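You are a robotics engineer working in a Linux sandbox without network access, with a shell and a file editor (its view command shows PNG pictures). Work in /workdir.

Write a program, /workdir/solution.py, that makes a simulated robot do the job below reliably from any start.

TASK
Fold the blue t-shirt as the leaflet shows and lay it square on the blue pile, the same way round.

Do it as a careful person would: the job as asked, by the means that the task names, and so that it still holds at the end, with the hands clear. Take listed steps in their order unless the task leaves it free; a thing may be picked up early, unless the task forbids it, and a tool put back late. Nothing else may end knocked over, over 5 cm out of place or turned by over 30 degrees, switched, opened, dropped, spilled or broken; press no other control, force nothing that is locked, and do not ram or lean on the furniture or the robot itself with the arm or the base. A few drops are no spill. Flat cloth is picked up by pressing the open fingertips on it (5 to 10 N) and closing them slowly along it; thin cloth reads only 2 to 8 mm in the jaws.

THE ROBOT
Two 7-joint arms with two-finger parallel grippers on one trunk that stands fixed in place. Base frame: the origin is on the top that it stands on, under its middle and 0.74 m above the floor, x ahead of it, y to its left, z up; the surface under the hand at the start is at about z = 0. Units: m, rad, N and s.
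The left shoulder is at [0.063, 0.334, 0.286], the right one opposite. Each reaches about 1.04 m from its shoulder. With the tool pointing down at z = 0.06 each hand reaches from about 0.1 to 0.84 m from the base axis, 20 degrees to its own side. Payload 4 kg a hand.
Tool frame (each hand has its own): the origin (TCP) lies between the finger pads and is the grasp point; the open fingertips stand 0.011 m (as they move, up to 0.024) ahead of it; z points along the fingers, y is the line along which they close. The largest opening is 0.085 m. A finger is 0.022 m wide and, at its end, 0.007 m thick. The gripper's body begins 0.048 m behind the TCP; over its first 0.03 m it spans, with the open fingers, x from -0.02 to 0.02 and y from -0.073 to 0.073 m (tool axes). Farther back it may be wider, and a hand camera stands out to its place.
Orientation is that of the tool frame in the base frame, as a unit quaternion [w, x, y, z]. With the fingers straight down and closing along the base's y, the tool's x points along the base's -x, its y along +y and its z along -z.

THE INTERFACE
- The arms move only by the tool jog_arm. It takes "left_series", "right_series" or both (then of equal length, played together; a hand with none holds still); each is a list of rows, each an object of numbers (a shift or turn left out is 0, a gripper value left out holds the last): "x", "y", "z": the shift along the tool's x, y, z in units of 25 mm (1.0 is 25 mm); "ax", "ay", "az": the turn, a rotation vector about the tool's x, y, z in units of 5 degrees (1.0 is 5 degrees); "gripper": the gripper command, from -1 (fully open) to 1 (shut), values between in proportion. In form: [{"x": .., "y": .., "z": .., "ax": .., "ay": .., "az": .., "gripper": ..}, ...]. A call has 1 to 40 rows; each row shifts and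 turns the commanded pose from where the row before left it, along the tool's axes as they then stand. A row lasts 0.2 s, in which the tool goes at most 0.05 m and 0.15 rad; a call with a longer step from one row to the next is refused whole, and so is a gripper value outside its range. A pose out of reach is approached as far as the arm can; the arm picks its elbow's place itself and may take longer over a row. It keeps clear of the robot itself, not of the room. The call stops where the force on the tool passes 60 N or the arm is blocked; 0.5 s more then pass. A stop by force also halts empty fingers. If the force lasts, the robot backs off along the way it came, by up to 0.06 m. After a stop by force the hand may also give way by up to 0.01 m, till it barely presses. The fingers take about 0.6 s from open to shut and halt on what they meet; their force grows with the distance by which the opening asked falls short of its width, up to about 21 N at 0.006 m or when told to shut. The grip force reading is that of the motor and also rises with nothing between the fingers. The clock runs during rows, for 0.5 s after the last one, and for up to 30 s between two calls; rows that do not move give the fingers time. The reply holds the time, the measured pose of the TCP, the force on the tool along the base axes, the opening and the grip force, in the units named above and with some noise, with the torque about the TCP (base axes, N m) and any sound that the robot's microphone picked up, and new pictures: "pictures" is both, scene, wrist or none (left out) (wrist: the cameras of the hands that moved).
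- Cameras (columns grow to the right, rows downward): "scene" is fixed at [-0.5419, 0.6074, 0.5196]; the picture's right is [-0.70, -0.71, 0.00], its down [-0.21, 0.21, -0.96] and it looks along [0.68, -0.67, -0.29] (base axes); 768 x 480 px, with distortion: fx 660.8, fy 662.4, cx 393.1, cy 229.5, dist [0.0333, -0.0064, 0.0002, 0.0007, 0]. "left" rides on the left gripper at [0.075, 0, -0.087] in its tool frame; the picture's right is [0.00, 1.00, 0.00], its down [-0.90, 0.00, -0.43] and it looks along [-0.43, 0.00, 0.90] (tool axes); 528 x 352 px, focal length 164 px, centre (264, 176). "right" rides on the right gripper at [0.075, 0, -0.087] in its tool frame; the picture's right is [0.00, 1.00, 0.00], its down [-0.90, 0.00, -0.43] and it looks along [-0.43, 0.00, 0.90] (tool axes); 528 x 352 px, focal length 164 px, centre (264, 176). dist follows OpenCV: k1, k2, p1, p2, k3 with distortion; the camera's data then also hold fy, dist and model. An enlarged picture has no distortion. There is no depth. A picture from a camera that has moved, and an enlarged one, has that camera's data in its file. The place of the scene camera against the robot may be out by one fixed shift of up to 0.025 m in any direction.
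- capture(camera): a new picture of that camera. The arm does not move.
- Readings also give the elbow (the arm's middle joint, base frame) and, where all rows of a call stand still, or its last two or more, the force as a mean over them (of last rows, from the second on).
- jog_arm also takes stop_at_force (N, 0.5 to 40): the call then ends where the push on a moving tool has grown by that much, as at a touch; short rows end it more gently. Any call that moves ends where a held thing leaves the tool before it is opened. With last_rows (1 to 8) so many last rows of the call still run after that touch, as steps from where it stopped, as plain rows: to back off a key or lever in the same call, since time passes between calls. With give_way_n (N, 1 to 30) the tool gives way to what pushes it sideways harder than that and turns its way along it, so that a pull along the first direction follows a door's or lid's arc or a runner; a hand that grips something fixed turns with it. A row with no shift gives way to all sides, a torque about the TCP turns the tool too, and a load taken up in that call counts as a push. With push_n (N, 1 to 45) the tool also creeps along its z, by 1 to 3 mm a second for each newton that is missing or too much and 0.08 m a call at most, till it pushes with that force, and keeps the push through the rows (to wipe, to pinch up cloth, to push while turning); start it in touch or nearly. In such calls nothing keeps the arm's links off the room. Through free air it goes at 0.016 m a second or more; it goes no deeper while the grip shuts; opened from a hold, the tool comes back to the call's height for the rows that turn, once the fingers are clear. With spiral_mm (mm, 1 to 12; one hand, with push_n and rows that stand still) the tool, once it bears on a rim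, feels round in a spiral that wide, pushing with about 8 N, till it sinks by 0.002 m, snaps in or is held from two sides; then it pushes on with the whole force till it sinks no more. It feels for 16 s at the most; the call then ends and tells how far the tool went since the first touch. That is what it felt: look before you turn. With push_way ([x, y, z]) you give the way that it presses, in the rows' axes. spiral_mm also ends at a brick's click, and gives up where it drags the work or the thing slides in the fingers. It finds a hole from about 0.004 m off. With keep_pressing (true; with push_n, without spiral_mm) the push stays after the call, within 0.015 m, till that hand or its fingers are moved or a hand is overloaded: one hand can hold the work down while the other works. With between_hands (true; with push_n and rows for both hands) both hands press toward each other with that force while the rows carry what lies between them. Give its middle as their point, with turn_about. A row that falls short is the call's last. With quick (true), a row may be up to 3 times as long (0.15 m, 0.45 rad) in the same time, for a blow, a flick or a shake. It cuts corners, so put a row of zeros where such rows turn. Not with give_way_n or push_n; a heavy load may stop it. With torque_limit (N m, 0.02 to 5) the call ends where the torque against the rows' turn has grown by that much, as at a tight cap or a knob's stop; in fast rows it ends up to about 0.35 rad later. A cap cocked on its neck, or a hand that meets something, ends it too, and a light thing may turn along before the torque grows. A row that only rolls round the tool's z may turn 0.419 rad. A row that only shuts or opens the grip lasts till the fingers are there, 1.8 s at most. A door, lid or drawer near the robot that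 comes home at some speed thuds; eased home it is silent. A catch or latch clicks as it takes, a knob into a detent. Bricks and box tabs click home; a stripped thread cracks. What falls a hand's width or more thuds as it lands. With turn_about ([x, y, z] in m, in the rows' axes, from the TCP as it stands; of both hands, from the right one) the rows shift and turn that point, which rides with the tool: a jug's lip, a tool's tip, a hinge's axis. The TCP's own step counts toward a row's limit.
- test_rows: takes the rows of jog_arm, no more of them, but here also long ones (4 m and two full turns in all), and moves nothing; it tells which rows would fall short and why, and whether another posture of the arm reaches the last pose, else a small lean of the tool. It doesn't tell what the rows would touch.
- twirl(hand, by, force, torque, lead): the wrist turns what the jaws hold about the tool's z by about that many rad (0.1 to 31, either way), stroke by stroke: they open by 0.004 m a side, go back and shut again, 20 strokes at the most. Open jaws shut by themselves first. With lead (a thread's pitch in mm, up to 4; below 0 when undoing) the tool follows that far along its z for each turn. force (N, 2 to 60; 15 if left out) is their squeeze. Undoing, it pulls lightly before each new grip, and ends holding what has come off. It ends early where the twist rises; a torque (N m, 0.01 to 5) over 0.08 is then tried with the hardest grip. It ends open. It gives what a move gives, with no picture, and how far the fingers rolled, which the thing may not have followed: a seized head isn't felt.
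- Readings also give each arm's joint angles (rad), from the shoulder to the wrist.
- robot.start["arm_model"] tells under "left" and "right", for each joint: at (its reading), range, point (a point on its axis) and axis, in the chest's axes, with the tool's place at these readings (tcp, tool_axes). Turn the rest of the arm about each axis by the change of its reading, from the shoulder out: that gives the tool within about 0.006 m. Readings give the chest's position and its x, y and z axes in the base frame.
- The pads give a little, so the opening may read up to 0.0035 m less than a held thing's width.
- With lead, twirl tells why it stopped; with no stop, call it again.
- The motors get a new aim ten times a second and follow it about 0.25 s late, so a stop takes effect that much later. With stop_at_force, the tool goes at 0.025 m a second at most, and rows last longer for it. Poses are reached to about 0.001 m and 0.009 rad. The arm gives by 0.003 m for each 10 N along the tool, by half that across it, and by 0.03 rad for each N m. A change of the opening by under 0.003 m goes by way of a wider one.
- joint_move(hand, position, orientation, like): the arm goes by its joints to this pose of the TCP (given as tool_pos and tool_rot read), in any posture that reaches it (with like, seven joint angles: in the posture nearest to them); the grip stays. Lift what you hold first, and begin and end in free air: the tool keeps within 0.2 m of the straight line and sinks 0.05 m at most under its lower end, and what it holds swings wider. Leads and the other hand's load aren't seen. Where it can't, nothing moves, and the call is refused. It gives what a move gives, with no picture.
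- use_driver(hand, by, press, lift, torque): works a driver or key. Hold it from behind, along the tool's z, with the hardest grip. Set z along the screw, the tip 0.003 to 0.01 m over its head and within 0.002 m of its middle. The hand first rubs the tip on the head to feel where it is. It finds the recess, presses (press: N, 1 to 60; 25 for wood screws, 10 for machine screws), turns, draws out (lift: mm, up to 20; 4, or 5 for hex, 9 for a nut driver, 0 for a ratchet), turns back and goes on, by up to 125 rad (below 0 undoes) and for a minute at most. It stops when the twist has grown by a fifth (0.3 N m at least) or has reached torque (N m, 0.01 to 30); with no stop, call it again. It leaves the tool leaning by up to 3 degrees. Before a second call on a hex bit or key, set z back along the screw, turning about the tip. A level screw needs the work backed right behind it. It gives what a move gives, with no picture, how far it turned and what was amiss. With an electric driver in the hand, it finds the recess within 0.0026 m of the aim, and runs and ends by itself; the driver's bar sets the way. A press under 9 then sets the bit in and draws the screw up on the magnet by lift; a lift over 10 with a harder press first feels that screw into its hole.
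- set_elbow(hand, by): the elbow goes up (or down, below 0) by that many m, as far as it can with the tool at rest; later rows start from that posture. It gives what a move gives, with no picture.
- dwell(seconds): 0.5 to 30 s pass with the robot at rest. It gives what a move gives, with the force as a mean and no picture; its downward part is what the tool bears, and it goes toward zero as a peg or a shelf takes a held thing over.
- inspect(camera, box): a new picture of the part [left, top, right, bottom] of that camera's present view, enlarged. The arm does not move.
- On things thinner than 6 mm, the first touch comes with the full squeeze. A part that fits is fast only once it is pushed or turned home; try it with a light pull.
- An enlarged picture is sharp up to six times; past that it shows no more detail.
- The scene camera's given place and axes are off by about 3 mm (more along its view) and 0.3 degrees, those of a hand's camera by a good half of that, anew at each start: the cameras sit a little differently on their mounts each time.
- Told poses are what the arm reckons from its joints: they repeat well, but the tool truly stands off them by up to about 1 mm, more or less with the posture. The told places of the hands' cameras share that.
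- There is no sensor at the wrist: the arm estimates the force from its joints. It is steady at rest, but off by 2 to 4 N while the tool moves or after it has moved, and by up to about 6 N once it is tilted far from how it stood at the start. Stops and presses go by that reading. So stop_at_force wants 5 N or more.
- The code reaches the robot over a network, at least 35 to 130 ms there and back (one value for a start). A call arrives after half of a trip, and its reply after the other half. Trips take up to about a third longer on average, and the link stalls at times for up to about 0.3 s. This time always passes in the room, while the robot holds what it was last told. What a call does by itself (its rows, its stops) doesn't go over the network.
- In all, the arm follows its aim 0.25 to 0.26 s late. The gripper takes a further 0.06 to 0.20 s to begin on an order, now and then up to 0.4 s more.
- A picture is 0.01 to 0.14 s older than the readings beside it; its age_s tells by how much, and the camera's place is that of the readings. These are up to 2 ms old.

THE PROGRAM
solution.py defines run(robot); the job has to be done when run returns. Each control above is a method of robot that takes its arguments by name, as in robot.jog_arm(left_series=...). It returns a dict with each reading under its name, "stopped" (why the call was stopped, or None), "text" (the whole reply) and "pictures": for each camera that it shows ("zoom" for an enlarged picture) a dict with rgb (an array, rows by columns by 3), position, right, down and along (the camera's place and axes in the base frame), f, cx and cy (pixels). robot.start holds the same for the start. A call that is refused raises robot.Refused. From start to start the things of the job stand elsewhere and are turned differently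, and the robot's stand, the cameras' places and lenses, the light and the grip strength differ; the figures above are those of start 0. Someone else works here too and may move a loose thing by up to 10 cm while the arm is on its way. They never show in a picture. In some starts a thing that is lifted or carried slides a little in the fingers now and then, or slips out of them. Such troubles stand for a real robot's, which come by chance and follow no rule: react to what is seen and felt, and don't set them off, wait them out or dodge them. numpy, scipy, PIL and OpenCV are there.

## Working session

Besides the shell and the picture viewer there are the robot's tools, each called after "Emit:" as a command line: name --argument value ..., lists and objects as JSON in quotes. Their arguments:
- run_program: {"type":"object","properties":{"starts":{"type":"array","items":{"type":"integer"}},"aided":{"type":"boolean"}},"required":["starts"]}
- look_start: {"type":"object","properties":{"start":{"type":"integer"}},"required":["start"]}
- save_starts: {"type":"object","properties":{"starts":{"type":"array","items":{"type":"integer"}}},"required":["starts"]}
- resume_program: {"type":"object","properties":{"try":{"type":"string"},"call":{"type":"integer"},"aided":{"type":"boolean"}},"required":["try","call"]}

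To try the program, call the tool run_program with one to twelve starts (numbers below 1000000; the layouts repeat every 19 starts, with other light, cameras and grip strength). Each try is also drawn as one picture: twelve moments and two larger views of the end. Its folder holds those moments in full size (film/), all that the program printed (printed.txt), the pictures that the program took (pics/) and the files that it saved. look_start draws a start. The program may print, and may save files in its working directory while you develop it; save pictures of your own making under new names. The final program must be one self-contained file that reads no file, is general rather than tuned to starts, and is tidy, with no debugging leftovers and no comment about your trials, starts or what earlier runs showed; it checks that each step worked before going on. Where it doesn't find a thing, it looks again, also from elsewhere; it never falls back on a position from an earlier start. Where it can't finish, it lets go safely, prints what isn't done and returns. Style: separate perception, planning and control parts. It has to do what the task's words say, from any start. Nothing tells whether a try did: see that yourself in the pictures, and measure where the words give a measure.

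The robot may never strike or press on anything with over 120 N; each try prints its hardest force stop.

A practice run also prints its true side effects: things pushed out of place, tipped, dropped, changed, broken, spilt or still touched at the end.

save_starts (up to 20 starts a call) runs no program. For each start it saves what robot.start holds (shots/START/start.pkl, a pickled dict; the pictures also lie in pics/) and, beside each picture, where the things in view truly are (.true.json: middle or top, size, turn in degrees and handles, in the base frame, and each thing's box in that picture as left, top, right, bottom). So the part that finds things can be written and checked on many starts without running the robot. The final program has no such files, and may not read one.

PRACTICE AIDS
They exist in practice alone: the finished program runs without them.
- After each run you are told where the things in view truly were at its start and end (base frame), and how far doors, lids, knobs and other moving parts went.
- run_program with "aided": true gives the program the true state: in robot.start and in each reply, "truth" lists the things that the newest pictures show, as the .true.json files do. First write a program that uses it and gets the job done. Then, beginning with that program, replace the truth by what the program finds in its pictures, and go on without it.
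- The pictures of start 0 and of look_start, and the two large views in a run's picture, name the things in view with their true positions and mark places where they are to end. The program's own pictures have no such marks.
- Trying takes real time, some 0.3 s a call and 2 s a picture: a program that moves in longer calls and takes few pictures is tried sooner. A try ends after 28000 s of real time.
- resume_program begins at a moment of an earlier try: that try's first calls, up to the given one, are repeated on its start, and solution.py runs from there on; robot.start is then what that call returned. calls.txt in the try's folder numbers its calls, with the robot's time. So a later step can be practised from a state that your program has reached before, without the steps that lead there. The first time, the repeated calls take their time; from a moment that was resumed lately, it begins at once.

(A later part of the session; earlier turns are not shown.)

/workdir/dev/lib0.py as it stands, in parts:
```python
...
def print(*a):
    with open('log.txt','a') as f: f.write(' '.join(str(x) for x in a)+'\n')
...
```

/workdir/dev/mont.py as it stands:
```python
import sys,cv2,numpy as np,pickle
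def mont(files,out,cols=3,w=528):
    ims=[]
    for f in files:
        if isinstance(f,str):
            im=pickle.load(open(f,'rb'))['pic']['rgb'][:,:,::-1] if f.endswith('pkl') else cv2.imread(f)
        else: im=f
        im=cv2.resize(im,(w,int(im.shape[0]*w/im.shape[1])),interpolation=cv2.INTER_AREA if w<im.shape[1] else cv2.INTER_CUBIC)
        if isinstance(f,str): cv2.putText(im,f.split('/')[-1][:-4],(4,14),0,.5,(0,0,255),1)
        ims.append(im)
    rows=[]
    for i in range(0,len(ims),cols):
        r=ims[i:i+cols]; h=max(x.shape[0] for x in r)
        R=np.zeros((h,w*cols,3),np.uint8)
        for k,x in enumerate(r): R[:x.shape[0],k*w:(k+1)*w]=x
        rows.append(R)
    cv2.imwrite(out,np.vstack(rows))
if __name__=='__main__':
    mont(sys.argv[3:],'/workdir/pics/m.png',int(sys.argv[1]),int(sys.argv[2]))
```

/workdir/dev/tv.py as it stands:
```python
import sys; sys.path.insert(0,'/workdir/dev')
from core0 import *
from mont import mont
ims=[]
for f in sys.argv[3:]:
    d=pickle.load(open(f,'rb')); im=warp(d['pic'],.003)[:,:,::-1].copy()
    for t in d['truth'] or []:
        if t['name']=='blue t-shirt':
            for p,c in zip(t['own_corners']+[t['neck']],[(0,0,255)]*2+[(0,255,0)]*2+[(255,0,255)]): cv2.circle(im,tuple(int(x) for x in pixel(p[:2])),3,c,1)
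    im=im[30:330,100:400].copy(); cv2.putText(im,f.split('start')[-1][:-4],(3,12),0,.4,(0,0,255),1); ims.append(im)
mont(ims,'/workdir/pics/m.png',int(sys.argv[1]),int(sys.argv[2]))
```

View /workdir/pics/lay.png

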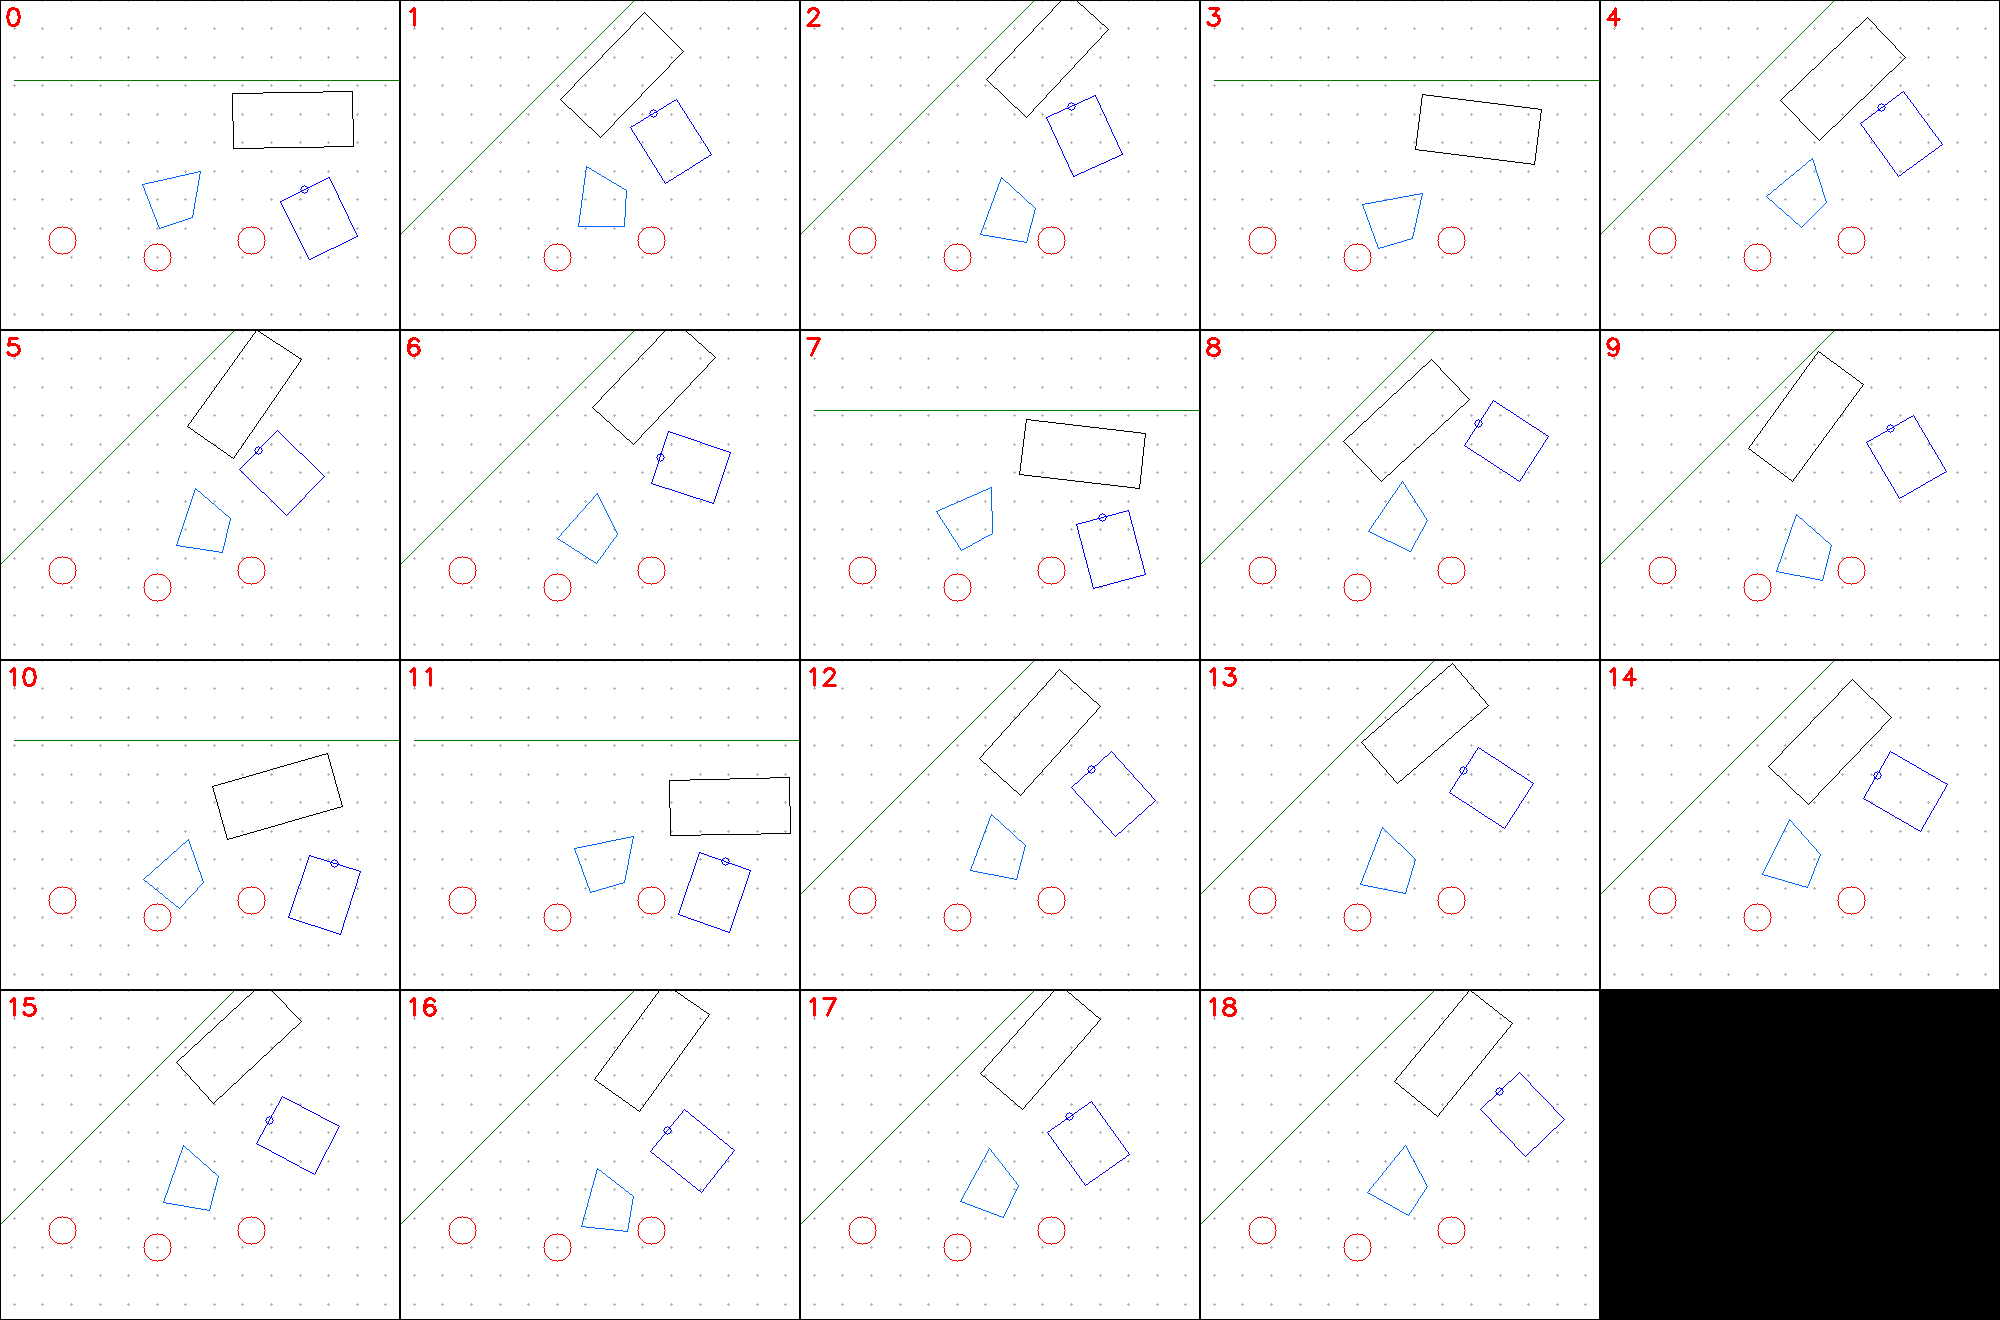

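View /workdir/pics/m.png

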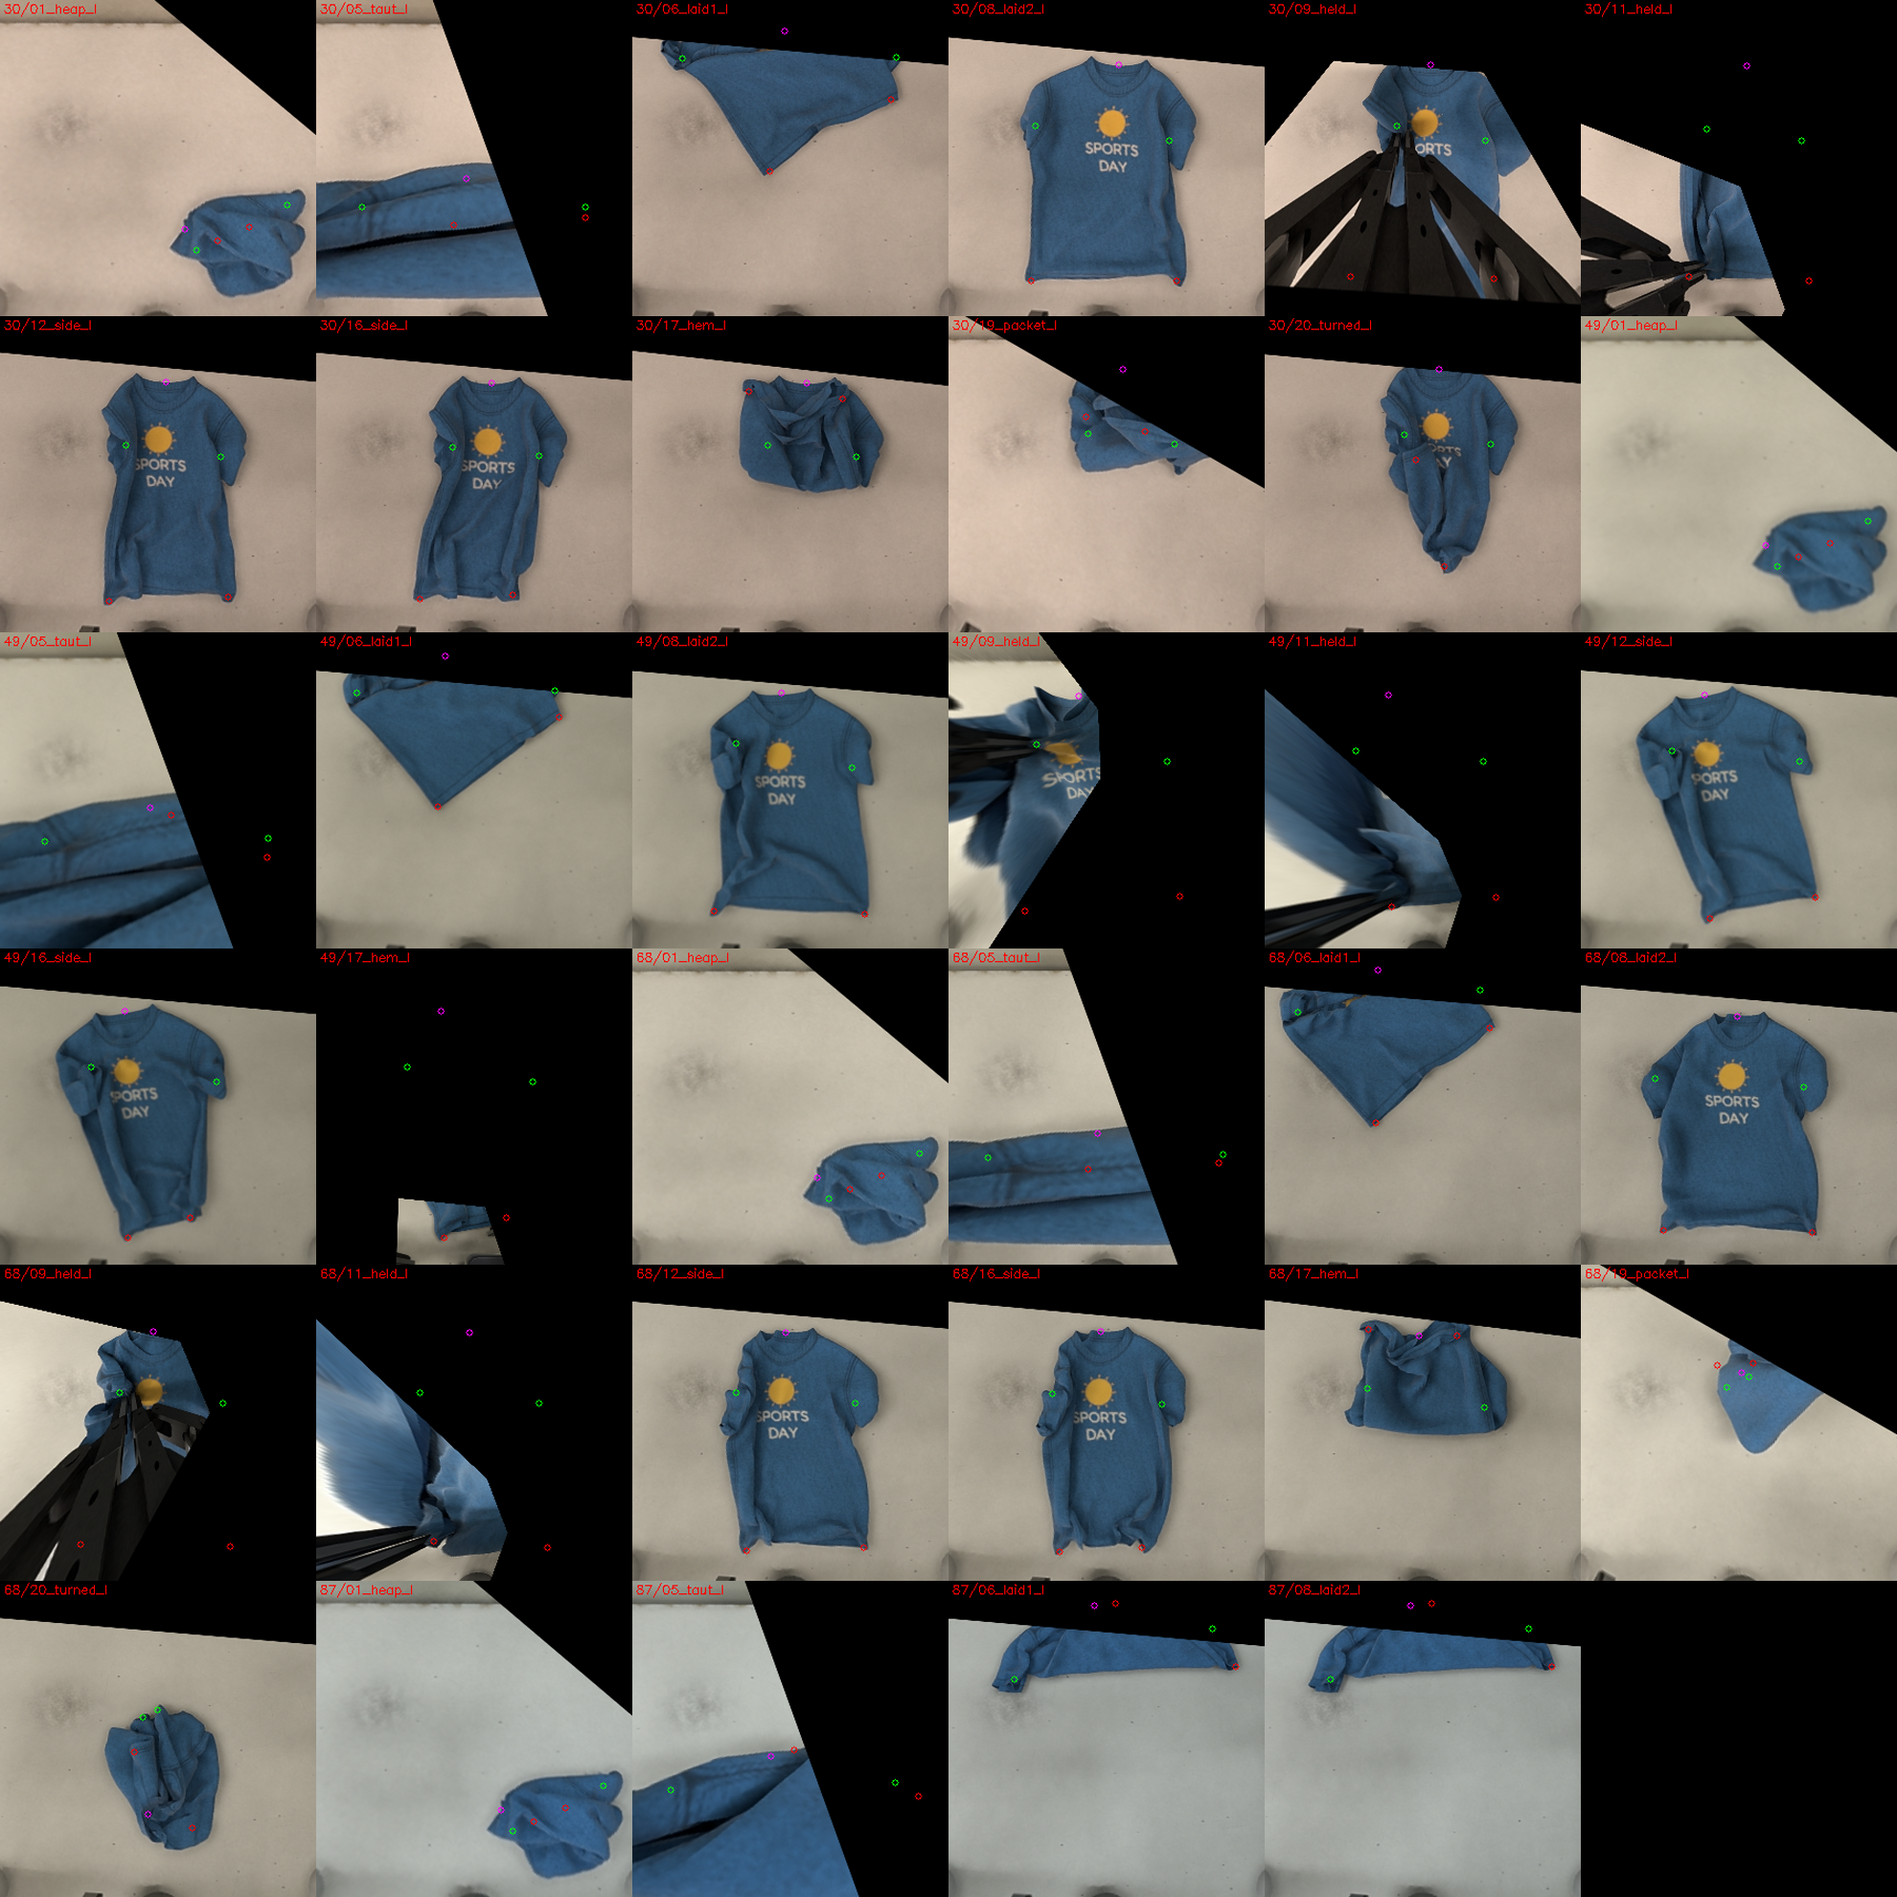

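```bash
cd /workdir; sed -n '/^def run/,$p' runs/010_start30/solution.py; sed -n '/^def run/,$p' runs/013_start30/solution.py; python - <<'E'
import pickle
st=pickle.load(open('shots/5/start.pkl','rb'))
print([k for k in st]); print(st['arm_model']['left']); print({k:(v if k!='rgb' else v.shape) for k,v in st['pictures']['scene'].items()})
E
python dev/tv.py 5 390 runs/010_start30/{06,12}*.pkl runs/01[1-4]_start30/*hem*_l.pkl runs/013_start30/*turn*_l.pkl runs/006*/*laid*.pkl
```

```text
def run(robot):
    b=Bot(robot)
    o=np.array([.15,-.022]); a=unit(np.array([.567,-.004])-o); n=perp(a)
    P=lambda s,w:o+a*s+n*w
    def fold(pts,sg,tilt,high):
        pinch(b,{h:(P(s,sg*w),bearing(n)) for h,(s,w,r) in pts.items()},.026,.0015)
        for h in pts: b.snap(h,'pinched')
        path={}
        for h,(s,w,r) in pts.items():
            R=b.cmd[h][1]; path[h]=[]
            for t,dw,z in[(.2,.5*r,.9*r+high*.5),(.6,1.3*r+high*.8,r+high),(1,1.9*r+high,.55*r+high*.8),(1,2*r+.005,.012)]:
                Rt=lean(R,n*sg*tilt*t)
                path[h].append((at(P(s+(.004 if s>.2 else -.004),sg*(w-dw)),z)-Rt[:,2]*.024,Rt,None,2))
        b.move(path,tag='fold',v=.12); b.snap('scene','held')
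        for h in pts: b.snap(h,'held')
        release(b,list(pts),.05)
    b.move({'left':[([.46,-.12,.25],D(0))],'right':[([.25,-.16,.2],D(0))]})
    fold({'left':(.315,.168,.065),'right':(.03,.144,.035)},-1,0,.02)
    look(b,'side1')
    b.move({'left':[([.46,.17,.25],D(0))],'right':[([.25,.05,.3],D(0))]})
    fold({'left':(.32,.184,.08),'right':(.025,.141,.035)},1,D(25),.01)
    look(b,'side2')
def run(robot):
    b=Bot(robot)
    a=heading(0); n=perp(a)
    R={'left':down(D(90)),'right':down(D(-90))}
    b.move({'left':[([.25,.08,.25],D(60))],'right':[([.25,-.12,.25],D(-60))]})
    p={'left':np.array([.158,.05]),'right':np.array([.174,-.098])}
    grip(b,{h:(p[h],R[h]) for h in HANDS},.03,.003)
    y={'left':.062,'right':-.09}
    W=lambda pts:{h:[tipat([x,y[h]],z,lean(R[h],a*D(t))) for x,z,t in pts] for h in HANDS}
    b.move(W([(.175,.1,0),(.18,.245,0)]),v=.15,tag='lift')
    b.snap('scene','held'); x=b.truth['neck'][0]-.035
    b.move(W([(x-.18*(1-math.sin(t)),.025+.16*math.cos(t),-25*t/1.57) for t in np.linspace(0,1.57,6)]),v=.15,tag='hem')
    letgo(b,HANDS)
    pic,oc,neck=look(b,'hem')
    c=outline(pic); low=c[(c[:,0]>neck[0]-.08)&(c[:,0]<neck[0]-.03)]
    y={'left':low[:,1].max()-.022,'right':low[:,1].min()+.022}
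    p={h:np.array([c[abs(c[:,1]-y[h])<.011,0].max()-.024,y[h]]) for h in HANDS}
    b.move({'left':[([.35,.08,.2],D(70))],'right':[([.35,-.12,.2],D(-70))]})
    grip(b,{h:(p[h],R[h]) for h in HANDS},.056,.003)
    for h in HANDS: b.snap(h,'pinched')
    x=p['left'][0]
    b.move(W([(x-.01,.08,0),(x-.04,.16,0),(x-.06,.23,0),(.45,.25,0)]),v=.15,tag='lift',hold=1)
    b.snap('scene','held')
    b.move(W([(.48,.2,0),(.45,.175,5),(.39,.135,14),(.33,.08,24),(.285,.02,30)]),v=.15,tag='lay')
    b.snap('scene','laid')
    letgo(b,HANDS)
    pic,oc,neck=look(b,'turned')
['stopped', 'text', 'clock', 'left_tool_pos', 'left_tool_rot', 'left_wrist_force', 'left_ft_torque', 'left_finger_gap', 'left_gripper_force', 'left_joint angles', 'left_elbow', 'right_tool_pos', 'right_tool_rot', 'right_wrist_force', 'right_ft_torque', 'right_finger_gap', 'right_gripper_force', 'right_joint angles', 'right_elbow', 'chest position', 'chest axes', 'head pan, tilt', 'pictures', 'arm_model']
{'at': [0.74962, 0.57945, 0.01047, 0.87546, -0.00646, 1.68896, 2.40122], 'range': [[-3.05433, 3.05433], [-2.19911, 2.19911], [-3.05433, 3.05433], [0.03491, 2.53073], [-3.05433, 3.05433], [-2.04204, 2.04204], [-3.05433, 3.05433]], 'point': [[0.06, 0.33, -0.1283], [0.0637, 0.3339, 0.0], [0.1523, 0.2601, 0.1761], [0.2324, 0.1769, 0.3521], [0.3807, 0.0324, 0.3761], [0.4582, -0.0388, 0.3884], [0.4578, -0.0388, 0.2209]], 'axis': [[0.0, 0.0, -1.0], [0.6813, 0.732, 0.0], [0.4008, -0.3731, 0.8367], [0.6748, 0.738, 0.0058], [0.7326, -0.6708, 0.1156], [0.6754, 0.7375, -0.0006], [-0.0021, 0.001, -1.0]], 'slides': [False, False, False, False, False, False, False], 'tcp': [0.4575, -0.0386, 0.0789], 'tool_axes': [[-1.0, 0.0011, 0.0021], [0.0011, 1.0, 0.001], [-0.0021, 0.001, -1.0]]}
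{'position': array([-0.1055, -0.0364,  0.777 ]), 'right': array([-0.555 , -0.8319,  0.    ]), 'down': array([-0.7737,  0.5161, -0.3675]), 'along': array([ 0.3057, -0.2039, -0.93  ]), 'f': 323.9, 'cx': 393.1, 'cy': 229.5, 'fy': 324.7, 'dist': array([ 0.0333, -0.0064,  0.0002,  0.0007,  0.    ]), 'model': 'radial', 'age_s': 0.096, 'rgb': (480, 768, 3)}
```

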